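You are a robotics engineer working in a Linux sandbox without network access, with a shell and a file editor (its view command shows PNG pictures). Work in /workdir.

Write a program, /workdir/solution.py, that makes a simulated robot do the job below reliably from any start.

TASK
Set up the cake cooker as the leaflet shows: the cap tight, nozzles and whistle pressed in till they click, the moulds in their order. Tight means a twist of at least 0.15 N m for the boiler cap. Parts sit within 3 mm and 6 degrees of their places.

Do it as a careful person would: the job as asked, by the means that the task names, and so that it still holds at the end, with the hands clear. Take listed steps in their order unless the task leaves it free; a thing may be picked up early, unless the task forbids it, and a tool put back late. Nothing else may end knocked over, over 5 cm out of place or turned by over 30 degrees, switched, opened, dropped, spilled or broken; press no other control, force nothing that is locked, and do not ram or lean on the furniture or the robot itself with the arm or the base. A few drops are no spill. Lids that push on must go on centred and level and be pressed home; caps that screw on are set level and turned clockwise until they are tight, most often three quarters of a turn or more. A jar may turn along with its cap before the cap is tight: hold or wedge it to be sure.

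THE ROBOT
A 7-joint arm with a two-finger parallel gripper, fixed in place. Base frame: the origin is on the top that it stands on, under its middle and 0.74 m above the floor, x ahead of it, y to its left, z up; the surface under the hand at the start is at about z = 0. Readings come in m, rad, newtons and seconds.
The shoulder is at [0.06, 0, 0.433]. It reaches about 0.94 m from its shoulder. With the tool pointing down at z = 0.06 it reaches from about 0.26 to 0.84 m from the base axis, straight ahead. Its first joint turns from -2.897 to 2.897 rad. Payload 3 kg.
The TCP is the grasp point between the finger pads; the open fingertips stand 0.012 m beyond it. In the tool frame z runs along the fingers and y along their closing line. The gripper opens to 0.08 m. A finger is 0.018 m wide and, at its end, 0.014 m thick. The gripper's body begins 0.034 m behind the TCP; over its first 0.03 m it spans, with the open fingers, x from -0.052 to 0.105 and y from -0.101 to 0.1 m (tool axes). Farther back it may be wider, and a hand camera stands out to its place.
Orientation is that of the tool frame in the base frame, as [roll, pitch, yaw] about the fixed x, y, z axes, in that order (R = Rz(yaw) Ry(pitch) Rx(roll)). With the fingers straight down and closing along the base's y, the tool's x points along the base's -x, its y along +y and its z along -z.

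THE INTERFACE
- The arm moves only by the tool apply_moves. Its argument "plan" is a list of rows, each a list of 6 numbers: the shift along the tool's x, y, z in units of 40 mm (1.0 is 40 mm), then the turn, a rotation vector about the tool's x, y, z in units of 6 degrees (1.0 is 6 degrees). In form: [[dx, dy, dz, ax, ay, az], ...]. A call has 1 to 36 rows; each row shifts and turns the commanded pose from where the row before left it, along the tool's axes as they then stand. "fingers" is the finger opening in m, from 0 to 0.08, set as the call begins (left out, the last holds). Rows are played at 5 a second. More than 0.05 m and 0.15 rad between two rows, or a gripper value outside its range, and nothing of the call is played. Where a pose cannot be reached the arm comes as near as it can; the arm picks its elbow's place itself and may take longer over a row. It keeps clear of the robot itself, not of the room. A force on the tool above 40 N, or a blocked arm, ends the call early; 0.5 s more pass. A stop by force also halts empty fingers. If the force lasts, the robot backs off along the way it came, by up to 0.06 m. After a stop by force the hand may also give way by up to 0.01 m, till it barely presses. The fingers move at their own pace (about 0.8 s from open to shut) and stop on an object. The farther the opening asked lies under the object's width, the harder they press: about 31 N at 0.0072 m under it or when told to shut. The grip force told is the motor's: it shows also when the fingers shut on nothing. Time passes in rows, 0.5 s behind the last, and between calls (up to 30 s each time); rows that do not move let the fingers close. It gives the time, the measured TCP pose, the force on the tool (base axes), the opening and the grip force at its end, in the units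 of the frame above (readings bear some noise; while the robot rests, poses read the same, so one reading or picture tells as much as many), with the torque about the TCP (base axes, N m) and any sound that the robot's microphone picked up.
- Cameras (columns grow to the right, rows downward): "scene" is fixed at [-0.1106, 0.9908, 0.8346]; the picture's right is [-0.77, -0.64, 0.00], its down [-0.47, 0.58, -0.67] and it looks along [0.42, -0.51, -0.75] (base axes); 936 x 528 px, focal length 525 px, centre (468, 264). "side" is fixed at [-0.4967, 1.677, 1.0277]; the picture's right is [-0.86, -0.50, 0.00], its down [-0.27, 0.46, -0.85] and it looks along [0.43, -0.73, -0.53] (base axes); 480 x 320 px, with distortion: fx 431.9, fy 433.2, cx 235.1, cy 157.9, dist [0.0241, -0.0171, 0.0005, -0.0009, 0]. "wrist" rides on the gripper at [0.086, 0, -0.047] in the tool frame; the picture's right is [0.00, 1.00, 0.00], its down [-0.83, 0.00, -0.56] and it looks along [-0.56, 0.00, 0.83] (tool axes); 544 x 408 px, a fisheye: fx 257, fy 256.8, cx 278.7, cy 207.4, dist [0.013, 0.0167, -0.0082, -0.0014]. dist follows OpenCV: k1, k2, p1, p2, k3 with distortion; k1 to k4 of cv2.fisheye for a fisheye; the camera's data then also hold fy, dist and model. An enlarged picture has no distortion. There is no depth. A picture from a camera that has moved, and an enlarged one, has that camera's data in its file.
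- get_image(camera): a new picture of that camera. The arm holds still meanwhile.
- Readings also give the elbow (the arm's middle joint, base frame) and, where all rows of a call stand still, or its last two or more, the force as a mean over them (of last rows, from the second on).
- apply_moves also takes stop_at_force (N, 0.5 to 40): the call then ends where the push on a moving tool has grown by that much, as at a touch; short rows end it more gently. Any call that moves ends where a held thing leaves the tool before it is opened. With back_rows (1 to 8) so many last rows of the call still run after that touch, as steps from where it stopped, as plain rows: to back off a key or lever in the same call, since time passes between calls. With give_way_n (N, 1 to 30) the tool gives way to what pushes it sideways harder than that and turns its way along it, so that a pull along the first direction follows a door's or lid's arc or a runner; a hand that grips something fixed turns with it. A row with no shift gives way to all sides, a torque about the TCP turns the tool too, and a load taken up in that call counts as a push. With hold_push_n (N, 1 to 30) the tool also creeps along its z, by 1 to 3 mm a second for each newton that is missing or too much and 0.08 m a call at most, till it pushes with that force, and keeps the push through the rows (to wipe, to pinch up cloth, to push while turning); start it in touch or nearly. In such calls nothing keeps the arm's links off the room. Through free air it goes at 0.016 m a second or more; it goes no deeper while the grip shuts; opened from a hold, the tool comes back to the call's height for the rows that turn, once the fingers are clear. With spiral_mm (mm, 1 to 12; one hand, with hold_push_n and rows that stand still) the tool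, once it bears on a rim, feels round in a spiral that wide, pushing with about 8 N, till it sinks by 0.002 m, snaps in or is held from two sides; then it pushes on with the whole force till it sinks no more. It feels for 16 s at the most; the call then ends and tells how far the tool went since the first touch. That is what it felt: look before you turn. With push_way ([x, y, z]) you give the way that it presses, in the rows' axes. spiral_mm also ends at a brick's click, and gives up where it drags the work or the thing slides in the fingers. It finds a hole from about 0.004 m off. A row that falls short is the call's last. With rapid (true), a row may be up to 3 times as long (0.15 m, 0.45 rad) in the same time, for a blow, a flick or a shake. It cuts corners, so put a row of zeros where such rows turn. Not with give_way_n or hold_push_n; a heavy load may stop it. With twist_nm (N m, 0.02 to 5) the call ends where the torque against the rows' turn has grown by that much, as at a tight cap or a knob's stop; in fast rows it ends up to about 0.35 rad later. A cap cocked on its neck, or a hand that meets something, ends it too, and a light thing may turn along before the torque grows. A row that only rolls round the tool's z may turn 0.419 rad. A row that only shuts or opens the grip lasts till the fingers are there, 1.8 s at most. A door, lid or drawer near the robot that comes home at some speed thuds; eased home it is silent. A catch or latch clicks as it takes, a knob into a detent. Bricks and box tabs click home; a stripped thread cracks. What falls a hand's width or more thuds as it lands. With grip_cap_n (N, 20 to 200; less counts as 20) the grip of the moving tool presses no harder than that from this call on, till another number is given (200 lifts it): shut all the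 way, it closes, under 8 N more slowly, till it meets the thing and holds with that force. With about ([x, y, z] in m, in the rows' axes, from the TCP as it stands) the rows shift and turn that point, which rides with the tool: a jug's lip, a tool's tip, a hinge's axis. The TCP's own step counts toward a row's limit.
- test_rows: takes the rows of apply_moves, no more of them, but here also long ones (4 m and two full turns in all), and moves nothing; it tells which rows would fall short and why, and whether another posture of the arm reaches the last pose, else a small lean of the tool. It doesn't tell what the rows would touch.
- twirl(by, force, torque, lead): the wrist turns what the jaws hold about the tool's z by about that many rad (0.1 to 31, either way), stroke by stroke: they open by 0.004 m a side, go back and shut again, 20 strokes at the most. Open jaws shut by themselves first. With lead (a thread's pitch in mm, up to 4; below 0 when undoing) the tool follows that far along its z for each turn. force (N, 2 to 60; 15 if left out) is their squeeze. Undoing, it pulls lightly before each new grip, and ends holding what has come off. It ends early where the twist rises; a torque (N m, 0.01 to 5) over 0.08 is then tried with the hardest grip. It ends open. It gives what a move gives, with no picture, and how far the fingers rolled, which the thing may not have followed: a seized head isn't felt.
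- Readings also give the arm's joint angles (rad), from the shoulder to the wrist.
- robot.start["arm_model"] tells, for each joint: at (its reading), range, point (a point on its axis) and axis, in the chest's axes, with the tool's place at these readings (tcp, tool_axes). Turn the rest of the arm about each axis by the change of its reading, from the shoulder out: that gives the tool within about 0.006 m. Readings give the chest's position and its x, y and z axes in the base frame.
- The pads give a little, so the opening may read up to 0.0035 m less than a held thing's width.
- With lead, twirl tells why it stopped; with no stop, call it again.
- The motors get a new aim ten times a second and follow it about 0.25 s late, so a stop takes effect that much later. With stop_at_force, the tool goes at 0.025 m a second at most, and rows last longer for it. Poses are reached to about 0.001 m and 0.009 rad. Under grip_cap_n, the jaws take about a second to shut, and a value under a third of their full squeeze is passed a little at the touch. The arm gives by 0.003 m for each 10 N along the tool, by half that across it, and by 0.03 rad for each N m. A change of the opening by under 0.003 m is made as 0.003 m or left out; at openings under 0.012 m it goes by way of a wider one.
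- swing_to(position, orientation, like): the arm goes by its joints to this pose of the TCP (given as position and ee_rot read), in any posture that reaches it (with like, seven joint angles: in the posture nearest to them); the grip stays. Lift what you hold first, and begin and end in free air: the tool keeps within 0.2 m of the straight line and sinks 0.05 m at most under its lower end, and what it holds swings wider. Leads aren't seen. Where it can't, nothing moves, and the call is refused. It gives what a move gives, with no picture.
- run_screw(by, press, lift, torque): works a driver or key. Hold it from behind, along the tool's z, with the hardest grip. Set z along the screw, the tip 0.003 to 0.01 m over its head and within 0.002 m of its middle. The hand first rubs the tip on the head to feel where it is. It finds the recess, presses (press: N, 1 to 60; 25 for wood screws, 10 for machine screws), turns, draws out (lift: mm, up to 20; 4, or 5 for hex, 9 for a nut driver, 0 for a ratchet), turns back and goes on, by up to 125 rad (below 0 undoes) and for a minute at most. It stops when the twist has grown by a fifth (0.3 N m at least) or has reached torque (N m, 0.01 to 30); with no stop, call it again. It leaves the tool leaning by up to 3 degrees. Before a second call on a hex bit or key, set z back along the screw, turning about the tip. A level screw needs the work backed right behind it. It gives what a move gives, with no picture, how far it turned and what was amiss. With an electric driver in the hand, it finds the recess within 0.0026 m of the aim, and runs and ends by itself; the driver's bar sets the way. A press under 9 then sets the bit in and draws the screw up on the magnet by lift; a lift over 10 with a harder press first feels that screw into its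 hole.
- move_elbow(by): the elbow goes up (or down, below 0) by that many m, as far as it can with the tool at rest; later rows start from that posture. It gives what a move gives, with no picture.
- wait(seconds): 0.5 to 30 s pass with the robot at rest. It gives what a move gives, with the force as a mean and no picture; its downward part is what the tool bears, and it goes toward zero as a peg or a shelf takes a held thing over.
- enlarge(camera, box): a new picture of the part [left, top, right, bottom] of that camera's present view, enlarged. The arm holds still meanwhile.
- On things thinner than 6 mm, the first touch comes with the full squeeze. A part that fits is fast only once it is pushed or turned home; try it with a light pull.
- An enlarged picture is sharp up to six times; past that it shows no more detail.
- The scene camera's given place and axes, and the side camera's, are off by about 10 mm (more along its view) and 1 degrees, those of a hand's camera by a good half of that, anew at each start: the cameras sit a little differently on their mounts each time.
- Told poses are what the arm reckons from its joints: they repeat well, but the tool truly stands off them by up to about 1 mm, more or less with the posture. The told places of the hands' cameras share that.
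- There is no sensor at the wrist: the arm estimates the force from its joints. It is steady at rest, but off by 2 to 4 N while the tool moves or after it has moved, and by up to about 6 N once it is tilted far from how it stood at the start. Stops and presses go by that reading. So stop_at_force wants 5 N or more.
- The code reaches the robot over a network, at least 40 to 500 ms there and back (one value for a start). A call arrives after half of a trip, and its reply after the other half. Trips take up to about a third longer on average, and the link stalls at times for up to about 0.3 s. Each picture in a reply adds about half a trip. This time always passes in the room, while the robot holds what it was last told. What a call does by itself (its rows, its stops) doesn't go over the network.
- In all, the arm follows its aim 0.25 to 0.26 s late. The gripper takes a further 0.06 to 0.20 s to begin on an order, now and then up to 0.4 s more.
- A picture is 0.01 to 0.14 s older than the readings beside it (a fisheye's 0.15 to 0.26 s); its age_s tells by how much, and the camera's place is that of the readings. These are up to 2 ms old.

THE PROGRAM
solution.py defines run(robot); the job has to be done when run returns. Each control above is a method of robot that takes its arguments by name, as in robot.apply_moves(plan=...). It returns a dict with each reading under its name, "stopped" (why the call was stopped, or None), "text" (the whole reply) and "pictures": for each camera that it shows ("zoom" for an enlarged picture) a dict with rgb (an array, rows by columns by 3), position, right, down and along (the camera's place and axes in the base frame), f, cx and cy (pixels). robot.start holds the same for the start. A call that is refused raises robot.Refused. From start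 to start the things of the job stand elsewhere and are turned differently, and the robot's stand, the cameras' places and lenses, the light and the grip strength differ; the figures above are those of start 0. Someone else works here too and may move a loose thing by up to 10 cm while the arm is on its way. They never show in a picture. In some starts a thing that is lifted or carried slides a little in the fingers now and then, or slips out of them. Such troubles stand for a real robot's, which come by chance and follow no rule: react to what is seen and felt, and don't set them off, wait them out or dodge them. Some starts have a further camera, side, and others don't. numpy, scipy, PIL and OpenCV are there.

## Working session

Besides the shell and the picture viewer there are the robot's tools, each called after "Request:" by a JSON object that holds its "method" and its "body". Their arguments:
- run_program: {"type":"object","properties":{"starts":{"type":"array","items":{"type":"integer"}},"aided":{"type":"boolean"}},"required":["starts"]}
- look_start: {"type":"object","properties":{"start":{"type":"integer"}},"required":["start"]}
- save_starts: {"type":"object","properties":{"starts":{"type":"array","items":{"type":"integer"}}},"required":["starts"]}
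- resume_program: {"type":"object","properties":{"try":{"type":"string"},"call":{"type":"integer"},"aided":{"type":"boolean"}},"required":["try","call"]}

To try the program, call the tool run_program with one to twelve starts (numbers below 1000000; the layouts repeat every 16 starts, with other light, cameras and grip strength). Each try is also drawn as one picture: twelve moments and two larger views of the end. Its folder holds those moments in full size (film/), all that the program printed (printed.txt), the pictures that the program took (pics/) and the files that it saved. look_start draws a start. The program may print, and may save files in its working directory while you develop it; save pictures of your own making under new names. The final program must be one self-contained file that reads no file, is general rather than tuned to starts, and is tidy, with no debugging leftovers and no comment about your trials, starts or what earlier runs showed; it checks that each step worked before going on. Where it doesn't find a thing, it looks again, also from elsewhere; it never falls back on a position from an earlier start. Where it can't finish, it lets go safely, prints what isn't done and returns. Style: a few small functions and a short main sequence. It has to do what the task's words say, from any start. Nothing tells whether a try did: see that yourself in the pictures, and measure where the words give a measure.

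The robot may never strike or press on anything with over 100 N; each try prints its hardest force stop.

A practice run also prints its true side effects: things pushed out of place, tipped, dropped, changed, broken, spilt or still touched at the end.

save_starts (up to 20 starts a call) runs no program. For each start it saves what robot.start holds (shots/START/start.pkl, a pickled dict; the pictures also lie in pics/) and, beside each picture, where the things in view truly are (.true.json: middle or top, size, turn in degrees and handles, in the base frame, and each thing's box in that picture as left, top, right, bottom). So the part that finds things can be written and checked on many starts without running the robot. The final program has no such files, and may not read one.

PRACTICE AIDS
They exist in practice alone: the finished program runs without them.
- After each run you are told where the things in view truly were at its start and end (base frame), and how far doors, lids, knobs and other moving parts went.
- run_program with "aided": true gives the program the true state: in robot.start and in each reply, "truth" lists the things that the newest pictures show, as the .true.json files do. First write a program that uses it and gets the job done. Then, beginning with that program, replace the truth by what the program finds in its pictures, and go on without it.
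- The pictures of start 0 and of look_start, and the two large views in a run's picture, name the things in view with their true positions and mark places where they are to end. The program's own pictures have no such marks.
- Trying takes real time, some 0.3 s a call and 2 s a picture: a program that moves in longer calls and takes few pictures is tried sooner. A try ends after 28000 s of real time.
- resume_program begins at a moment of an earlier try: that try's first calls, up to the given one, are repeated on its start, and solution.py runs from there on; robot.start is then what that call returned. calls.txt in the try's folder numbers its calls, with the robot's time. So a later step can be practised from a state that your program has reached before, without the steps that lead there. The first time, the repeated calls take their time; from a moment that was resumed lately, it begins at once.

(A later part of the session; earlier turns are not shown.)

```bash
cd /workdir && cat src/c_vision.py
```

```text
# ---------------------------------------------------------------- pictures

CAMERA = Pose([0.0855, 0, -0.0467], np.array([[0, 1, 0], [-0.8267, 0, -0.5626], [-0.5626, 0, 0.8267]]).T)


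class Lens:
    """What is learnt about a camera: how it sits off its told place, and its colour cast."""

    def __init__(self):
        self.offset, self.gains = Pose(np.zeros(3), np.eye(3)), np.ones(3, np.float32)

    def balance(self, views):
        """Takes the least warm of the bright pixels for grey."""
        pixels = np.vstack([view.picture["rgb"][::4, ::4].reshape(-1, 3) for view in views]).astype(float)
        pixels = pixels[(pixels.min(1) > 60) & (pixels.max(1) < 250)]
        coolness = pixels[:, 2] / pixels[:, 0]
        low, high = np.percentile(coolness, [85, 97])
        grey = pixels[(coolness >= low) & (coolness <= high)].mean(0)
        self.gains = (grey.mean() / grey).astype(np.float32)


class View:
    """A picture without distortion, with its camera and the gripper's opening (None: no hand in view)."""

    def __init__(self, picture, lens, opening=None):
        self.picture, self.lens, self.opening = picture, lens, opening
        axes = np.array([picture[name] for name in ("right", "down", "along")]).T
        self.told = Pose(picture["position"], Rotation.from_matrix(axes).as_matrix())
        self.f, self.centre = picture["f"], np.array([picture["cx"], picture["cy"]]) - 0.5
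        self.size = np.array(picture["rgb"].shape[1::-1])
        self.smooth = cv2.GaussianBlur(picture["rgb"].astype(np.float32), (0, 0), 0.8)
        self.slants = functools.cache(self.slants)

    @property
    def pose(self):
        return self.told @ self.lens.offset

    @property
    def eye(self):
        return self.pose.p

    def project(self, points):
        q = self.pose.into(points)
        return self.f * q[..., :2] / np.maximum(q[..., 2:], 1e-3) + self.centre

    def rays(self, pixels):
        flat = (pixels - self.centre) / self.f
        return unit(np.concatenate([flat, np.ones_like(flat[..., :1])], -1)) @ self.pose.R.T

    def pixels_per_mm(self, point):
        return self.f * MM / max(self.pose.into(point)[2], 0.02)

    def inside(self, pixels):
        return ((pixels > 3) & (pixels < self.size - 4)).all(-1)

    def shows(self, points, others=()):
        """Which points are in the picture and behind neither the hand nor one of the others."""
        shown = self.inside(self.project(points))
        if self.opening is not None:
            tool = self.told @ CAMERA.inverse()
            for box in [HAND_BODY, *finger_boxes(round(self.opening / MM))]:
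                shown &= ~box.hides(tool.into(points), tool.into(self.eye))
        for other in others:
            shown &= ~other.hides(points, self.eye)
        return shown

    def colours(self):
        """For each pixel, the bits of the colour names that it may go by."""
        hue, sat, value = cv2.split(cv2.cvtColor(self.smooth * self.lens.gains / 255, cv2.COLOR_RGB2HSV))
        hue = np.where(hue > 270, hue - 360, hue)
        light = value / np.percentile(value, 70)
        glare = (value > 0.9) & (hue > 35) & (hue < 75) & (sat > 0.1)
        rules = {RED: (hue > -10) & (hue < 15) & (sat > 0.38),
                 GREEN: (hue > 66) & (hue < 160) & (sat > 0.15),
                 PINK: (hue > -50) & (hue < 2) & (sat > 0.12),
                 YELLOW: (hue > 39) & (hue < 68) & (sat > 0.42) | glare & (hue > 46),
                 BRASS: (hue > 33) & (hue < 68) & (sat > 0.55) | glare & (hue > 43),
                 WOOD: (hue > 20) & (hue < 52) & (sat > 0.2),
                 BROWN: (hue > 0) & ((hue < 34) & (sat > 0.45) & (light < 0.75) | (hue < 24) & (sat > 0.2) & (light < 1)),
                 DARK: (light < 0.5) & ((sat < 0.55) | (light < 0.25)),
                 GREY: (sat < 0.2) & (light > 0.3),
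                 ORANGE: (hue > 10) & (hue < 30) & (sat > 0.45),
                 PINE: (hue > 30) & (hue < 52) & (sat > 0.36)}
        return sum(mask.astype(np.int16) * np.int16(bit) for bit, mask in rules.items())

    def slants(self, blur):
        """The direction of edges, as cosine and sine of twice its angle; zero where there is no edge."""
        gx, gy = (cv2.Sobel(self.smooth, cv2.CV_32F, *order, scale=1 / 8) for order in ((1, 0), (0, 1)))
        xx, yy, xy = ((a * b).sum(-1) for a, b in ((gx, gx), (gy, gy), (gx, gy)))
        slant = np.dstack([yy - xx, -2 * xy]) / (xx + yy + 36)[..., None]
        return cv2.GaussianBlur(slant, (0, 0), blur) * np.float32(blur ** 0.5)


def sample(image, pixels, how=cv2.INTER_LINEAR):
    """The image's values at an array of pixels; zero outside."""
    flat = pixels.reshape(-1, 2).astype(np.float32)
    padded = np.pad(flat, ((0, 1024 - len(flat) % 1024), (0, 0))).reshape(-1, 1024, 2)
    values = cv2.remap(image, padded, None, how).reshape(-1, *image.shape[2:])
    return values[:len(flat)].reshape(pixels.shape[:-1] + image.shape[2:])


def edge_agreement(view, pixels, ways, blur):
    """How well the picture's edges run along the given ways at the given pixels."""
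    cosine, sine = np.moveaxis(sample(view.slants(blur), pixels), -1, 0)
    x, y = ways[..., 0], ways[..., 1]
    return (cosine * (x * x - y * y) + sine * 2 * x * y) / (x * x + y * y + 1e-12)


def is_among(bits, colours):
    """Whether pixels have one of the colours; ~colours asks that they have none of them."""
    return np.where(colours > 0, bits & colours > 0, bits & ~colours == 0)


def has_colour(view, pixels, colours):
    return is_among(sample(view.colours, pixels, cv2.INTER_NEAREST), colours)


# ---------------------------------------------------------------- fitting a model to pictures

def ticks(reach, step):
    return np.arange(-round(reach / step), round(reach / step) + 1) * step


def square_grid(reach, step):
    return np.stack(np.meshgrid(ticks(reach, step), ticks(reach, step)), -1).reshape(-1, 2)


def sketch(thing, view, others):
    """The outline that shows in view: its points, their pixels, its directions there, and the share shown."""
    points, ways = thing.outline(view.eye)
    shown = view.shows(points, others)
    pixels = view.project(points[shown])
    return points[shown], pixels, unit(view.project(points[shown] + 1e-4 * ways[shown]) - pixels), shown.mean()


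def best_shift(view, pixels, ways, reach):
    """The shifts (pixels) that slide, turn and stretch a whole outline onto the picture's edges."""
    blur, every = (1 if reach < 6 else 2 if reach < 12 else 4 if reach < 36 else 8), len(pixels) // 150 + 1
    spokes = pixels - pixels.mean(0)
    radius = np.linalg.norm(spokes, axis=1).mean()
    warps = np.array([(spin * spokes[:, ::-1] * [1, -1] + stretch * spokes) / radius
                      for spin in ticks(min(reach / 2, 0.08 * radius), blur)
                      for stretch in ticks(min(reach / 4, 0.04 * radius), blur)])
    slides = square_grid(reach, blur)
    trials = (pixels + warps)[:, None, ::every] + slides[:, None]
    score = edge_agreement(view, trials, ways[::every], blur).mean(-1) - 0.03 * np.sum((slides / reach) ** 2, 1)
    warp, slide = np.unravel_index(np.argmax(score), score.shape)
    return warps[warp] + slides[slide]


def match_edges(view, pixels, ways, reach):
    """Looks across each model edge for the picture's edge: its offset in pixels and its weight."""
    steps = np.arange(-np.ceil(reach) - 1.5, np.ceil(reach) + 1.6, 0.5)
    line = pixels[:, None] + (ways[:, ::-1] * [1, -1])[:, None] * steps[:, None]
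    shades = sum(sample(view.smooth, line + shift * ways[:, None]) for shift in (-1, 0, 1)) / 3
    slope, steps = np.linalg.norm(shades[:, 2:] - shades[:, :-2], axis=-1), steps[2:-2]
    before, here, after = slope[:, :-2], slope[:, 1:-1], slope[:, 2:]
    aligned = edge_agreement(view, line[:, 2:-2], ways[:, None], 0.5) > 0.08
    strength = np.where((here >= before) & (here > after) & aligned, here / (here + 12), 0)
    best = np.argmax(strength * np.exp(-(steps / reach) ** 2), 1)
    a, b, c, weight = (np.take_along_axis(v, best[:, None], 1)[:, 0] for v in (before, here, after, strength))
    return np.where(weight > 0, steps[best] + 0.25 * (a - c) / np.minimum(a - 2 * b + c, -1e-6), 0), weight


def edge_equations(thing, view, others, reach_mm):
    """Linear equations, in mm, for the shift and the turn about its middle that bring thing onto the picture."""
    points, pixels, ways, share = sketch(thing, view, others)
    if share < 0.25 and len(points) < 80:
        return np.zeros((0, 6)), np.zeros(0)
    scale, normals, shift = view.pixels_per_mm(thing.middle), ways[:, ::-1] * [1, -1], np.zeros(2)
    if reach_mm > 3:
        shift, reach_mm = best_shift(view, pixels, ways, reach_mm * scale), 1.5 + reach_mm / 5
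    reach = np.clip(reach_mm * scale, 1.5, 30)
    offset, weight = match_edges(view, pixels + shift, ways, reach)
    slope = np.stack([np.sum((view.project(points + 1e-5 * e) - pixels) * normals, -1) for e in np.eye(3)], -1) * 100
    rows = np.hstack([slope, np.cross((points - thing.middle) / MM, slope)])
    weight = weight / (1 + (2.5 * offset / reach) ** 2) / max(1.0, 0.15 * scale)
    return rows * weight[:, None], (offset + np.sum(normals * shift, 1)) * weight


def nudged(thing, step):
    spin = turn(step[3:])
    return thing.at(Pose(thing.middle + spin @ (thing.pose.p - thing.middle) + step[:3] * MM, spin @ thing.pose.R))


FREE = (20, 20, 20, 0.5, 0.5, 0.5)
RESTING = (20, 20, 5, 0.3, 0.3, 0.5)
LEVEL = (20, 20, 5, 1e-5, 1e-5, 0.5)
HELD = (3, 3, 3, 0.1, 0.1, 0.5)
TRACKED = (10, 10, 1, 1e-5, 1e-5, 0.1)
ON_TABLE = (20, 20, 1e-3, 1e-5, 1e-5, 0.5)


def fit(thing, views, others=(), slack=FREE, reaches=(6, 3, 2, 1.5, 1, 0.7, 0.7)):
    """Moves thing till its outline lies on the pictures' edges; slack is how far (mm, rad) it may be off."""
    prior, moved = np.diag(1 / np.array(slack, float)), np.zeros(6)
    for reach in reaches:
        rows, offsets = zip(*(edge_equations(thing, view, others, reach) for view in views), (prior, -prior @ moved))
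        step = np.linalg.lstsq(np.vstack(rows), np.concatenate(offsets), rcond=None)[0]
        thing, moved = nudged(thing, step), moved + step
    return thing


def likeness(thing, view, others=()):
    """How well a picture bears thing out (0 to 1), and the share of thing that it can show."""
    _, pixels, ways, share = sketch(thing, view, others)
    if len(pixels) < 12:
        return 0.0, 0.0
    near = max(1.0, 0.4 * view.pixels_per_mm(thing.middle))
    offset, weight = match_edges(view, pixels, ways, 1.5 * near)
    spots, colours = thing.shape.patches(thing.pose.into(view.eye))
    spots = thing.pose.out(spots)
    seen = view.shows(spots, others)
    painted = (has_colour(view, view.project(spots[seen]), colours[seen]).sum() + 0.5) / (seen.sum() + 1)
    return np.mean(np.minimum(2.5 * weight, 1) * (np.abs(offset) < near)) * (0.3 + 0.7 * painted), share


def belief(thing, views, others=()):
    """The likeness over all the pictures that show thing."""
    scores, shares = np.array([likeness(thing, view, others) for view in views]).T
    weights = shares ** 2
    return scores @ weights / (weights.sum() + 0.05)


def calibrate(things, views, reaches):
    """Finds how the hand camera sits on its mount, from things that it saw from several sides."""
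    lens = views[0].lens
    mount_prior = np.diag(1 / np.array([5, 5, 12, 0.012, 0.012, 0.012]))
    thing_prior = np.diag(1 / np.array([20, 20, 0.03, 1e-5, 1e-5, 0.5]))
    count = len(things) + 1
    for reach in reaches:
        blocks = [np.kron(np.eye(count)[i], thing_prior if i else mount_prior) for i in range(count)]
        offsets = [-mount_prior @ np.r_[lens.offset.p / MM, Rotation.from_matrix(lens.offset.R).as_rotvec()]]
        offsets += [thing_prior[:, 2] * -thing.pose.p[2] / MM for thing in things]
        for (i, thing), view in itertools.product(enumerate(things, 1), views):
            rows, offset = edge_equations(thing, view, [t for t in things if t is not thing], reach)
            about_eye = rows[:, 3:] + np.cross((thing.middle - view.eye) / MM, rows[:, :3])
            by_mount = -np.hstack([rows[:, :3] @ view.pose.R, about_eye @ view.pose.R])
            blocks.append(np.kron(np.eye(count)[0], by_mount) + np.kron(np.eye(count)[i], rows))
            offsets.append(offset)
        step = np.linalg.lstsq(np.vstack(blocks), np.concatenate(offsets), rcond=None)[0].reshape(-1, 6)
        lens.offset = lens.offset @ Pose(step[0, :3] * MM, turn(step[0, 3:]))
        things = [nudged(thing, s) for thing, s in zip(things, step[1:])]
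    return things
```

```bash
cd /workdir && cat src/d_search.py src/e_arm.py
```

```text
# ---------------------------------------------------------------- searching the table

MAP_CORNER, MAP_SIZE = np.array([-0.3, -1.0]), np.array([1.4, 2.0])


def votes(views, height, colours, cell, ignored=()):
    """A map of a level plane: 1 where all pictures show one of the colours, -1 where none does."""
    shape = tuple((MAP_SIZE / cell).astype(int))
    total, count = np.zeros(shape[::-1], np.float32), np.full(shape[::-1], 0.5, np.float32)
    for view in views:
        camera = np.array([[view.f, 0, view.centre[0]], [0, view.f, view.centre[1]], [0, 0, 1]]) @ view.pose.R.T
        plane = np.column_stack([[cell, 0, 0], [0, cell, 0], np.r_[MAP_CORNER, height] - view.eye])
        vote = np.where(is_among(view.colours, colours), np.float32(1), np.float32(-1))
        for points in ignored:
            if view.pose.into(points)[:, 2].min() > 0.03:
                cv2.fillConvexPoly(vote, cv2.convexHull(view.project(points).astype(np.int32)), -0.3)
        vote = cv2.warpPerspective(vote, camera @ plane, shape, flags=cv2.WARP_INVERSE_MAP | cv2.INTER_NEAREST)
        total += vote
        count += vote != 0
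    return total / count


def peaks(score, cell, count):
    """The places of the highest peaks of a map, with their heights."""
    rows, columns = np.nonzero(score >= cv2.dilate(score, np.ones((11, 11))))
    best = np.argsort(-score[rows, columns])[:count]
    return [(score[r, c], np.r_[MAP_CORNER + cell * np.array([c, r]), 0]) for r, c in zip(rows[best], columns[best])]


def find_furnishing(kind, views, others=()):
    """Finds one of the large things that stand on the table by its colours, then by its outline."""
    shape, cell = FURNISHINGS[kind], 8 * MM
    spots, colours = shape.patches(None)
    vote = functools.cache(lambda z, c: cv2.GaussianBlur(votes(views, z, c, cell), (0, 0), 1))
    guesses = []
    for yaw in np.radians(np.arange(0, 360, 5)):
        score = 0
        for (x, y, z), colour in zip(spots @ turn(yaw * UP).T, colours):
            layer = vote(round(z, 3), colour)
            score = score + cv2.warpAffine(layer, np.array([[1, 0, -x / cell], [0, 1, -y / cell]]), layer.shape[::-1])
        guesses += [(height, Pose(place, turn(yaw * UP))) for height, place in peaks(score, cell, 2)]
    poses = []
    for _, pose in sorted(guesses, key=lambda guess: -guess[0]):
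        if all(np.linalg.norm(pose.p - p.p) > 0.04 or angle_between(pose.R[:, 0], p.R[:, 0]) > 20 for p in poses):
            poses.append(pose)
    fitted = [fit(Thing(kind, shape, pose), views, others, ON_TABLE, (20, 10, 5, 3, 2)) for pose in poses[:5]]
    return max(fitted, key=lambda thing: belief(thing, views, others))


def floor_under(point, things):
    """The height of the table, board, tray or boiler under a point."""
    slabs = [(thing.pose.into(point), thing.shape.members[0].shape) for thing in things
             if thing.kind in ("boiler", "board", "tray")]
    return max([0.0] + [slab.high[2] for local, slab in slabs if (np.abs(local[:2]) < slab.high[:2]).all()])


def resting(kind, place, tilt, yaw):
    """A part that rests at a tilt, with its telling colour over place."""
    shape, axes = SHAPES[kind], turn(yaw * UP) @ turn([0, np.radians(tilt), 0])
    mark = axes[:, 2] * MARKS[kind][2 if tilt else 1] * MM
    depth = (shape.profile @ [-np.sin(np.radians(tilt)), np.cos(np.radians(tilt))]).min()
    return Thing(kind, shape, Pose(place - [mark[0], mark[1], depth], axes))


def spots_of_colour(kind, tilt, views, known, count):
    """Places on the table, or on the boiler, over which the pictures show a blot of the part's colour."""
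    colour, cell = MARKS[kind][0], 3 * MM
    size, height = SHAPES[kind].radius / cell, resting(kind, np.zeros(3), tilt, 0).pose.out(
        UP * MARKS[kind][2 if tilt else 1] * MM)[2]
    ignored, spots = [thing.skin(0.01) for thing in known if thing.kind in SHAPES], []
    for level in (5 * MM, BOILER_TOP * MM):
        layer = votes(views, level + height, colour, cell, ignored)
        blot = cv2.GaussianBlur(layer, (0, 0), 0.5 * size) - cv2.GaussianBlur(layer, (0, 0), 1.5 * size)
        for score, place in peaks(blot, cell, 60):
            place[2] = floor_under(place, known)
            free = all(thing.distance(place + height * UP) > 2 * MM for thing in known)
            if free and abs(place[2] - level) < 0.02 and place[:2] @ place[:2] < 1:
                spots.append((score, place))
    return [place for _, place in sorted(spots, key=lambda spot: -spot[0])[:count]]


def slide_onto_edges(thing, views, others):
    """Slides thing over the table to where its outline agrees best with the pictures; gives that agreement too."""
    shifts = np.pad(square_grid(12 * MM, 2 * MM), ((0, 0), (0, 1)))
    total, count = np.zeros(len(shifts)), 20
    for view in views:
        _, pixels, ways, _ = sketch(thing, view, others)
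        slides = view.project(thing.middle + shifts) - view.project(thing.middle)
        blur = 1 if view.pixels_per_mm(thing.middle) < 1 else 2
        total += edge_agreement(view, pixels + slides[:, None], ways, blur).sum(1)
        count += len(pixels)
    return total.max() / count, thing.at(thing.pose.shifted(shifts[np.argmax(total)]))


def part_at(kind, place, tilt, views, known):
    """The best fit of a part that rests at about this place and tilt, and the belief in it."""
    views = [view for view in views if view.shows(place[None] + 0.02 * UP)[0]]
    views = sorted(views, key=lambda view: np.linalg.norm(view.eye - place))[:4]
    others = [thing for thing in known if thing.kind not in ("board", "tray")]
    steps = 1 if tilt % 180 == 0 else int(SHAPES[kind].reach / (2 * MM)) + 2
    guesses = [slide_onto_edges(resting(kind, place, tilt, yaw), views[:3], others)
               for yaw in np.linspace(0, 2 * np.pi, steps, endpoint=False)]
    fitted = [fit(thing, views, others, RESTING if steps > 1 else LEVEL, (3, 3, 2, 1.5, 1))
              for score, thing in sorted(guesses, key=lambda guess: -guess[0])[:2] if score > 0.1]
    return [(belief(thing, views, others), thing) for thing in fitted]


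def overlap(a, b):
    return min(a.distance(b.skin(6 * MM)).min(), b.distance(a.skin(6 * MM)).min()) < -3 * MM or (
        np.linalg.norm(a.middle - b.middle) < 12 * MM)


def lacking(wanted, parts):
    return list((collections.Counter(wanted) - collections.Counter(part.kind for part in parts)).elements())


def find_parts(wanted, views, known):
    """Finds loose parts of the wanted kinds (a list, with repeats) that aren't among the known things."""
    candidates, found = [], []
    for stages, sure in (([0], 0.6), ([0, 1], 0.45)):
        missing = lacking(wanted, found)
        for kind, stage in itertools.product(dict.fromkeys(missing), stages):
            for tilt in MARKS[kind][3][stage]:
                for place in spots_of_colour(kind, tilt, views, known + found, missing.count(kind) + 4):
                    candidates += [(score - 0.05 * stage, part) for score, part in part_at(kind, place, tilt, views, known + found)]
        found = []
        for score, part in sorted(candidates, key=lambda candidate: -candidate[0]):
            if score > sure and part.kind in lacking(wanted, found) and not any(overlap(part, other) for other in found):
                found.append(part)
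                part.score = score
    find_parts.candidates = candidates
    return found


# ---------------------------------------------------------------- the arm

SHOULDER = np.array([0.06, 0, 0.433])
DOWN = np.diag([-1.0, 1.0, -1.0])
MID_SPIN = -0.785
STILL = [0.0] * 6


def polar(pose, spin_near=MID_SPIN):
    """A tool pose as the arm has it: bearing, radius, height, lean (two values) and the last joint's spin."""
    x, y, _ = pose.p - SHOULDER
    bearing = np.arctan2(y, x)
    axes = turn(-bearing * UP) @ pose.R
    lean = unit(np.cross(-UP, axes[:, 2])) * np.radians(angle_between(-UP, axes[:, 2]))
    level = turn(-lean) @ axes @ DOWN
    spin = spin_near + (np.pi - np.arctan2(level[1, 0], level[0, 0]) - spin_near) % (2 * np.pi) - np.pi
    return np.array([bearing, np.hypot(x, y), pose.p[2], lean[0], lean[1], spin])


def from_polar(bearing, radius, height, lean_x, lean_y, spin):
    place = SHOULDER * [1, 1, 0] + radius * heading(bearing) + height * UP
    return Pose(place, turn(bearing * UP) @ turn([lean_x, lean_y, 0]) @ turn(-spin * UP) @ DOWN)


def rows_along(poses, step=0.045, sweep=0.14):
    """The rows that lead through the poses in straight lines."""
    rows = []
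    for start, end in zip(poses, poses[1:]):
        change = start.inverse() @ end
        spin = Rotation.from_matrix(change.R).as_rotvec()
        count = int(max(np.linalg.norm(change.p) / step, np.linalg.norm(spin) / sweep)) + 1
        rows += [[*map(float, change.p @ turn(spin * i / count) / count / 0.04), *map(float, np.degrees(spin) / count / 6)]
                 for i in range(count)]
    return rows


def strain(pose):
    """How awkward a tool pose is for the arm: 0 when easy, infinite when out of the question."""
    lean_x, lean_y, spin = polar(pose)[3:]
    wrist = pose.p - 0.21 * pose.axis - SHOULDER
    shares = np.array([(0.34 - np.hypot(*wrist[:2])) / 0.085, (np.linalg.norm(wrist) - 0.73) / 0.068,
                       (abs(spin - MID_SPIN) - 2.2) / 0.85, np.hypot(lean_x, lean_y) / 1.15])
    return np.inf if shares.max() > 1 else 3 * np.sum(np.maximum(shares, 0) ** 3)


def viewpoint(target, distance, spin):
    """A tool pose from which the hand camera sees target, well above the fingers."""
    bearing, sight = polar(Pose(target, DOWN))[0], np.array([-0.33, 0, 0.944])
    axes = from_polar(bearing, 0, 0, 0, 0, np.radians(spin)).R
    place = polar(Pose(target - axes @ (distance * sight + CAMERA.p), axes))
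    place[1] = np.clip(place[1], 0.36, 0.7)
    pose = from_polar(*place)
    for _ in range(3):
        pose = Pose(pose.p, turn(np.cross(pose.R @ sight, unit(target - pose.out(CAMERA.p)))) @ pose.R)
    return pose


class Arm:
    """The robot's controls, with its latest readings."""

    def __init__(self, robot):
        self.robot, self.sounds = robot, ""
        self.note(robot.start)

    def note(self, reply):
        self.pose = Pose(reply["position"], Rotation.from_euler("xyz", reply["ee_rot"]).as_matrix())
        self.opening, self.spin = reply["gripper_width"], reply["joint angles"][6]
        self.sounds += str(reply.get("heard", ""))
        self.reply = reply

    def play(self, rows, **options):
        """Plays rows; tells whether a stop that was asked for has ended them."""
        for first in range(0, len(rows), 36):
            self.note(self.robot.apply_moves(plan=rows[first:first + 36], **options))
            log('play', len(rows), options, self.reply)
            stop = self.reply["stopped"] or next((key for key in self.reply if "out of reach" in key), None)
            if stop and not ("as was asked" in stop or "twist_nm" in options and "twist" in stop):
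                raise Trouble(stop)
            if stop:
                return True
        return False

    def move(self, *poses, **options):
        self.play(rows_along([self.pose, *poses]) + [STILL], **options)

    def settle(self, pose):
        """Goes to a pose nearby, and makes up for what the arm falls short."""
        for _ in range(3):
            self.play(rows_along([self.pose, pose], 0.015, 0.05) + [STILL] * 2)
            if np.linalg.norm(self.pose.p - pose.p) < 0.5 * MM:
                return

    def feel(self, *poses, force, step=5 * MM):
        """Goes slowly through the poses; tells whether a touch has stopped it."""
        return self.play(rows_along([self.pose, *poses], step), stop_at_force=force)

    def fingers(self, opening):
        self.play([STILL] * 3, fingers=float(np.clip(opening, 0, 0.08)))

    def reaches(self, poses):
        try:
            return "would fall short" not in self.robot.test_rows(plan=rows_along([self.pose, *poses], 9, 9))
        except self.robot.Refused:
            return False

    def swing(self, pose):
        """Goes to a pose in free air by the joints, into the plainest posture."""
        bearing, *_, spin = polar(pose)
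        try:
            self.note(self.robot.swing_to(position=pose.p.tolist(), like=[bearing, 0, 0, 2.2, 0, 0.8, spin],
                                          orientation=Rotation.from_matrix(pose.R).as_euler("xyz").tolist()))
        except self.robot.Refused as refusal:
            raise Trouble(str(refusal)) from refusal

    def picture(self, point, radius):
        """An enlarged picture of the ball with that radius about point."""
        fisheye, spot = self.robot.start["pictures"]["wrist"], (self.pose @ CAMERA).into(point)
        size = np.array(fisheye["rgb"].shape[1::-1])
        half = fisheye["f"] * np.clip(radius / np.linalg.norm(spot), 0.18, 0.62)
        middle = [fisheye["cx"], fisheye["cy"]] + fisheye["f"] * np.arccos(unit(spot)[2]) * unit(spot[:2])
        middle = np.clip(middle, half, size - half)
        box = np.r_[middle - half, middle + half].astype(int).tolist()
        return self.robot.enlarge(camera="wrist", box=box)["pictures"]["zoom"]


# ---------------------------------------------------------------- keeping clear of things

FINGERTIP, HALF_FINGER, PLAY = 12 * MM, 9 * MM, 10 * MM


@functools.cache
def hand_points(opening_mm):
    return np.vstack([box.skin(7 * MM) for box in HAND + finger_boxes(opening_mm)])


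class Terrain:
    """How high things stand at each place. What clears it also clears it when lifted straight up."""
    CELL = 2 * MM

    def __init__(self, things, spare=None):
        points = np.vstack([thing.skin(3 * MM) for thing in [ROBOT_STAND, *things]])
        if spare is not None:
            points = points[np.linalg.norm((points - spare)[:, :2], axis=1) > 15 * MM]
        size = (MAP_SIZE / self.CELL).astype(int)
        columns, rows = np.clip(np.round((points[:, :2] - MAP_CORNER) / self.CELL).astype(int), 0, size - 1).T
        self.top = np.zeros(size[::-1], np.float32)
        np.maximum.at(self.top, (rows, columns), points[:, 2])
        self.widened = {}

    def headroom(self, points, margin):
        """How high each point is over all that stands within margin (mm) of its place."""
        if margin not in self.widened:
            disc = cv2.getStructuringElement(cv2.MORPH_ELLIPSE, (margin + 1, margin + 1))
            self.widened[margin] = cv2.dilate(self.top, disc)
        return points[:, 2] - sample(self.widened[margin], (points[:, :2] - MAP_CORNER) / self.CELL, cv2.INTER_NEAREST)

    def crowding(self, pose, opening):
        """How tight a squeeze it is for the hand: 0 with room to spare, infinite if it doesn't fit."""
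        hand = hand_points(round(opening / MM))
        points, tips = pose.out(hand), hand[:, 2] > -10 * MM
        cost = np.inf
        for margin, next_cost in ((2, 5), (4, 2), (6, 0.8), (10, 0.3), (14, 0)):
            if (self.headroom(points, margin) < np.where(tips, 1.5, margin) * MM).any():
                break
            cost = next_cost
        return cost

    def route(self, start, end, load, spin=MID_SPIN):
        """Poses that lead up from start, across at a height where load (tool frame) clears all, and down to end."""
        a, b = polar(start, spin), polar(end)
        way = np.linspace(a, b, int(np.abs((b - a) / [0.25, 0.1, 1, 0.3, 0.3, 0.5]).max()) + 2)
        cruise = 0
        for values in np.linspace(a, b, 4 * len(way)):
            points = from_polar(*values).out(load)
            cruise = max(cruise, values[2] + 0.02 - min(self.headroom(points, 24).min(), points[:, 2].min() - 0.1))
        way[:, 2] = np.maximum(way[:, 2], cruise)
        return [from_polar(*values) for values in way] + [end]


# ---------------------------------------------------------------- choosing a grip

def grips(kind):
    """The ways to hold a part, leaning about the fingers' closing line: (cost, tool pose in the part's frame)."""
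    lowest = HOLDS[kind][1] * MM
    for degrees, shallow in itertools.product((0, 10, 20, 30, 40, 50, 60, 75, 90), (0, 4 * MM)):
        for lean in {np.radians(degrees), -np.radians(degrees)}:
            axes = turn([0, lean, 0]) @ DOWN
            height = lowest + (FINGERTIP - shallow) * np.cos(lean) + HALF_FINGER * abs(np.sin(lean))
            yield lean ** 2 + shallow / (4 * MM), Pose(height * UP - shallow * axes[:, 2], axes)


def backed_off(pose):
    """The pose from which the fingers slide over a part: as nearly above as their closing line allows."""
    return pose.shifted(0.025 * unit(UP - pose.R[2, 1] * pose.R[:, 1]))


def hand_poses(poses, grip, terrain, opening):
    """The best tool poses, with their costs, that have this grip on a part at one of the poses."""
    options = []
    for pose, around in itertools.product(poses, np.radians(np.arange(0, 360, 10))):
        tool = Pose(pose.p, frame_about(pose.axis, UP) @ turn(around * UP)) @ grip
        cost = strain(tool) + 3 * tool.R[2, 1] ** 2
        if cost < np.inf:
            cost += terrain.crowding(tool, opening)
        if cost < np.inf and abs(tool.R[2, 1]) > 0.05:
            cost += terrain.crowding(backed_off(tool), opening)
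        if cost < np.inf:
            options.append((cost, tool))
    return sorted(options, key=lambda option: option[0])[:4]


def plan_transfer(arm, part, goals, others):
    """Tool poses for taking part and for giving it up at one of the goals, with one and the same grip."""
    terrain, opening = Terrain(others, goals[0].p), HOLDS[part.kind][0] * MM + PLAY
    plans = []
    for cost, grip in grips(part.kind):
        if len(plans) > 30 and cost > sorted(plan[0] for plan in plans)[30]:
            continue
        takes = hand_poses([part.pose], grip, terrain, opening)
        gives = hand_poses(goals, grip, terrain, opening) if takes else []
        plans += [(cost + a + b + 0.05 * abs(polar(take)[5] - polar(give)[5]), take, give)
                  for (a, take), (b, give) in itertools.product(takes, gives)]
    hand = hand_points(round(opening / MM))

    @functools.cache
    def way_to(take):
        way = terrain.route(arm.pose, take, hand, arm.spin)
        return way if arm.reaches(way) else None

    for cost, take, give in sorted(plans, key=lambda plan: plan[0])[:80]:
        load = np.vstack([hand, take.into(part.skin(7 * MM))])
        if way_to(take) and arm.reaches(way_to(take) + terrain.route(take, give.shifted(0.03 * UP), load) + [give]):
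            log('plan', part.kind, round(cost, 2), polar(take).round(2), polar(give).round(2), 'best', round(min(p[0] for p in plans), 2))
            return take, give
    return None
```

```bash
cd /workdir && cat src/f_task.py
```

```text
# ---------------------------------------------------------------- keeping track of the table

class Table:
    """What is known of the things on the table, and the looking that keeps it up to date."""

    def __init__(self, arm):
        self.arm, self.lens = arm, Lens()
        self.furnishings, self.loose, self.mounted, self.held = {}, [], {}, None

    @property
    def boiler(self):
        """The boiler together with the parts that are on it."""
        members = [Thing(step.kind, SHAPES[step.kind], pose) for step, pose in self.mounted.items()]
        return Thing("boiler", Group(BOILER.members + members, BOILER.paint), self.furnishings["boiler"].pose)

    def things(self, but=None):
        fixed = [self.boiler if kind == "boiler" else thing for kind, thing in self.furnishings.items()]
        return fixed + [part for part in self.loose if part is not but]

    def screens(self, but=None):
        """The things that may hide others."""
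        return [thing for thing in self.things(but) if thing.kind not in ("board", "tray")]

    def goal(self, step):
        return Pose(self.furnishings["boiler"].pose.out(np.r_[step.place, step.height] * MM), np.eye(3))

    def look(self, point, radius):
        return View(self.arm.picture(point, radius), self.lens, self.arm.opening)

    def way_to(self, pose):
        load = hand_points(round(self.arm.opening / MM))
        if self.held:
            load = np.vstack([load, self.held.skin(7 * MM)])
        return Terrain(self.things()).route(self.arm.pose, pose, load, self.arm.spin)

    def travel(self, pose):
        way = self.way_to(pose)
        for leg in (way[:1], way[1:-1], way[-1:]):
            if np.linalg.norm(leg[-1].p - self.arm.pose.p) > 2 * MM or len(leg) > 1:
                self.arm.move(*leg)

    def views_of(self, target, distance, spins):
        """Pictures of the place about target, from those of several sides that the arm reaches."""
        views = []
        for spin in sorted(spins, reverse=bool(self.arm.spin > MID_SPIN)):
            pose = viewpoint(target, distance, spin)
            if self.arm.reaches(self.way_to(pose)):
                self.travel(pose)
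                views.append(self.look(target, 0.6 * distance))
        return views

    def sweep(self, bearings):
        """Pictures from high up, which need no knowledge of the table."""
        views = []
        for bearing in bearings:
            target = SHOULDER * [1, 1, 0] + 0.45 * heading(bearing)
            self.arm.swing(viewpoint(target, 0.47, -150))
            self.arm.play([STILL])
            views.append(self.look(target, 0.3))
        return views

    def find_furnishings(self, views):
        for kind in FURNISHINGS:
            screens = [thing for thing in self.screens() if thing.kind != kind]
            thing = find_furnishing(kind, views, screens)
            log(kind, thing.pose.p.round(4), np.degrees(np.arctan2(thing.pose.R[1, 0], thing.pose.R[0, 0])).round(1), round(belief(thing, views, screens), 2))
            if belief(thing, views, screens) > 0.25:
                self.furnishings[kind] = thing

    def first_look(self):
        """Finds the large things, learns how the camera sits, and then finds the parts."""
        scene, views = self.arm.robot.start["pictures"]["scene"], []
        centre = polar(Pose(scene["position"] - scene["along"] * scene["position"][2] / scene["along"][2], DOWN))[0]
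        self.arm.fingers(0.08)
        for bearings in (centre + np.array([-0.8, -0.2, 0.4]), np.linspace(1.8, -1.8, 7)):
            views += self.sweep(bearings)
            self.lens.balance(views)
            for reaches in ((25, 15, 8, 4, 3, 2), (8, 4, 2, 1.5)):
                calibrate([find_furnishing("boiler", views)], views, reaches)
            self.find_furnishings(views)
            if len(self.furnishings) == len(FURNISHINGS):
                break
        else:
            raise Trouble(f"can't find the {lacking(list(FURNISHINGS), self.furnishings.values())[0]}")
        for kind, distance, spins in (("board", 0.32, (-170, -50, 70)), ("boiler", 0.26, (-170, -80, 10, 90)),
                                      ("tray", 0.33, (-170, -20))):
            views += self.views_of(self.furnishings[kind].middle * [1, 1, 1.5], distance, spins)
        boiler, board = calibrate([self.furnishings["boiler"], self.furnishings["board"]], views, (5, 3, 2, 1.5, 1, 1))
        self.furnishings.update(boiler=boiler, board=board)
        log('lens', (self.lens.offset.p / MM).round(1), np.degrees(Rotation.from_matrix(self.lens.offset.R).as_rotvec()).round(2), boiler.pose.p.round(4))
        self.take_stock(views)

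    def take_stock(self, views):
        """Forgets the parts that the pictures don't bear out, and looks in them for those that lack."""
        save('stock', self, views)
        self.loose = [part for part in self.loose if not refuted(part, views, self.screens(part))]
        needed = [step.kind for step in STEPS if step not in self.mounted]
        self.loose += find_parts(lacking(needed, self.loose), views, self.things())
        for part in self.loose: log('have', part.kind, part.middle.round(4), round(part.tilt), round(getattr(part, 'score', 0), 2))

    def look_about(self, place):
        self.arm.fingers(0.08)
        views = self.views_of(place * [1, 1, 0] + 0.04 * UP, 0.32, (-170, -50, 70))
        self.track_boiler(views, (20, 10, 5, 3, 2, 1))
        self.take_stock(views)

    def track_boiler(self, views, reaches, held=()):
        screens = self.screens()[1:] + list(held)
        boiler = fit(self.boiler, views, screens, TRACKED, reaches)
        log('boiler', ((boiler.pose.p - self.boiler.pose.p) / MM).round(2), round(belief(boiler, views, screens), 2))
        if belief(boiler, views, screens) < 0.3:
            return False
        self.furnishings["boiler"] = self.furnishings["boiler"].at(boiler.pose)
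        return True

    def next_part(self, kind):
        """A loose part of that kind; searches the table for one where none is known."""
        tray, board, boiler = (self.furnishings[name].pose for name in ("tray", "board", "boiler"))
        places = [board.p, boiler.p, tray.p] + [pose.p + 0.2 * heading(bearing) for pose in (board, tray)
                                                for bearing in np.arange(4) * np.pi / 2]
        while not any(part.kind == kind for part in self.loose):
            if not places:
                raise Trouble(f"can't find a {kind}")
            self.look_about(places.pop(0))
        return min((part for part in self.loose if part.kind == kind), key=lambda part: np.linalg.norm(part.middle - boiler.p))

    def examine(self, part, screens, slack=RESTING):
        """The part as a close picture shows it, or None if it isn't about there."""
        view = self.look(part.middle, part.shape.reach + 0.025)
        seen = fit(part, [view], screens, slack)
        if belief(seen, [view], screens) < 0.5:
            wide = fit(part, [view], screens, slack, (15, 6, 3, 2, 1.5, 1, 0.7))
            seen = max(seen, wide, key=lambda thing: belief(thing, [view], screens))
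        save('examine', self, [view], part, seen, screens)
        log('examine', part.kind, ((seen.middle - part.middle) / MM).round(2), 'tilt', round(part.tilt, 1), round(seen.tilt, 1), 'belief', round(belief(seen, [view], screens), 2))
        return seen if belief(seen, [view], screens) > 0.35 else None


def refuted(part, views, screens):
    shown = sum(likeness(part, view, screens)[1] ** 2 for view in views)
    return shown > 0.5 and belief(fit(part, views, screens, LEVEL, (3, 2)), views, screens) < 0.4


# ---------------------------------------------------------------- handling the parts

def carried(tool, start, end):
    """The tool pose that goes with a part from one pose to another, without turning about the part's axis."""
    spin = Rotation.align_vectors(end.axis, start.axis)[0].as_matrix()
    return Pose(end.p + spin @ (tool.p - start.p), spin @ tool.R)


def approach(table, part, goals):
    """Brings the open hand over part, looks at it closely, and gives the tool poses for taking and giving it."""
    for _ in range(3):
        plan = plan_transfer(table.arm, part, goals, table.things(part))
        if plan is None:
            raise Trouble(f"no grip on the {part.kind} fits")
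        take, give = plan
        table.arm.fingers(HOLDS[part.kind][0] * MM + PLAY)
        table.travel(backed_off(take).shifted(0.04 * UP))
        seen = table.examine(part, table.screens(part), RESTING if part.tilt > 5 else LEVEL)
        table.loose.remove(part)
        if seen is None:
            raise Trouble(f"the {part.kind} isn't where it was")
        table.loose.append(seen)
        if np.linalg.norm(seen.middle - part.middle) < 4 * MM and angle_between(seen.pose.axis, part.pose.axis) < 6:
            return seen, carried(take, part.pose, seen.pose), give
        part = seen
    raise Trouble(f"the {part.kind} doesn't keep its place")


def check_grip(table):
    if not -4 * MM < table.arm.opening - HOLDS[table.held.kind][0] * MM < 2.5 * MM:
        raise Trouble(f"the {table.held.kind} isn't in the fingers as it should be")


def pick_up(table, part, take):
    arm = table.arm
    arm.move(backed_off(take))
    arm.settle(backed_off(take))
    if arm.feel(take, force=8) and np.linalg.norm(arm.pose.p - take.p) > 3 * MM:
        raise Trouble(f"the hand meets something over the {part.kind}")
    arm.settle(take)
    arm.fingers(0)
    table.held = part.at(arm.pose.inverse() @ part.pose)
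    table.loose.remove(part)
    check_grip(table)
    arm.play(rows_along([arm.pose, arm.pose.shifted(0.03 * UP)], 0.01))
    check_grip(table)


def line_up(table, step):
    """Looks at the held part and the boiler; gives the tool pose that has the part in its place."""
    arm = table.arm
    check_grip(table)
    seen = table.examine(table.held.at(arm.pose @ table.held.pose), [], HELD)
    if seen is None:
        raise Trouble(f"can't see how the {step.kind} sits in the fingers")
    table.held = seen.at(arm.pose.inverse() @ seen.pose)
    place = table.furnishings["boiler"].pose.out(np.r_[step.place, SOCKET_TOP] * MM)
    view = table.look(place, 0.1)
    save('boiler', table, [view], table.boiler, table.boiler, [seen])
    if not table.track_boiler([view], (6, 3, 2, 1.5, 1, 1), [seen]):
        raise Trouble("the boiler isn't where it was")
    return carried(arm.pose, seen.pose, table.goal(step))


def lower_into_place(table, step, home):
    """Lowers the held part till it bears, and presses it in if it is to click; tells whether it is home."""
    arm, depth = table.arm, step.depth * MM
    arm.settle(home.shifted((depth + 4 * MM) * UP))
    arm.sounds = ""
    arm.feel(home.shifted(-4 * MM * UP), force=7, step=2 * MM)
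    log('lowered', ((arm.pose.p - home.p) / MM).round(1))
    for force in (25, 33):
        if step.clicks and not arm.sounds and arm.pose.p[2] - home.p[2] < depth - 2 * MM:
            arm.feel(Pose(arm.pose.p, home.R).shifted((home.p[2] - arm.pose.p[2] - 0.012) * UP), force=force, step=1.5 * MM)
            log('pressed', ((arm.pose.p - home.p) / MM).round(1), arm.sounds)
    return arm.pose.p[2] - home.p[2] < 4 * MM and (bool(arm.sounds) or not step.clicks)


def let_go(table):
    table.arm.fingers(table.arm.opening + PLAY)
    table.held = None
    table.arm.move(backed_off(table.arm.pose), backed_off(table.arm.pose).shifted(0.035 * UP))


def put_in_place(table, step, give):
    arm, hover = table.arm, (step.depth + 16) * MM * UP
    table.travel(give.shifted(hover))
    for _ in range(4):
        home = line_up(table, step)
        if np.linalg.norm(home.p + hover - arm.pose.p) > 5 * MM:
            arm.move(home.shifted(hover))
        elif lower_into_place(table, step, home):
            return let_go(table)
        else:
            arm.move(home.shifted(hover))
    raise Trouble(f"the {step.kind} doesn't go into its place")


def check_place(table, step):
    goal = table.goal(step)
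    seen = table.examine(Thing(step.kind, SHAPES[step.kind], goal), table.screens(), HELD)
    if seen is None or np.linalg.norm(seen.pose.p - goal.p) > 3 * MM or seen.tilt > 5:
        log('NOT IN PLACE')
    table.mounted[step] = table.furnishings["boiler"].pose.inverse() @ goal


def carry_out(table, step):
    part = table.next_part(step.kind)
    part, take, give = approach(table, part, [table.goal(step)])
    pick_up(table, part, take)
    put_in_place(table, step, give)
    check_place(table, step)


def run(robot):
    table = Table(Arm(robot))
    table.first_look()
    for step in STEPS:
        log('STEP', step.kind, 'cpu', round(time.process_time()))
        try:
            carry_out(table, step)
        except Trouble as trouble:
            log('TROUBLE', trouble)
            return
```

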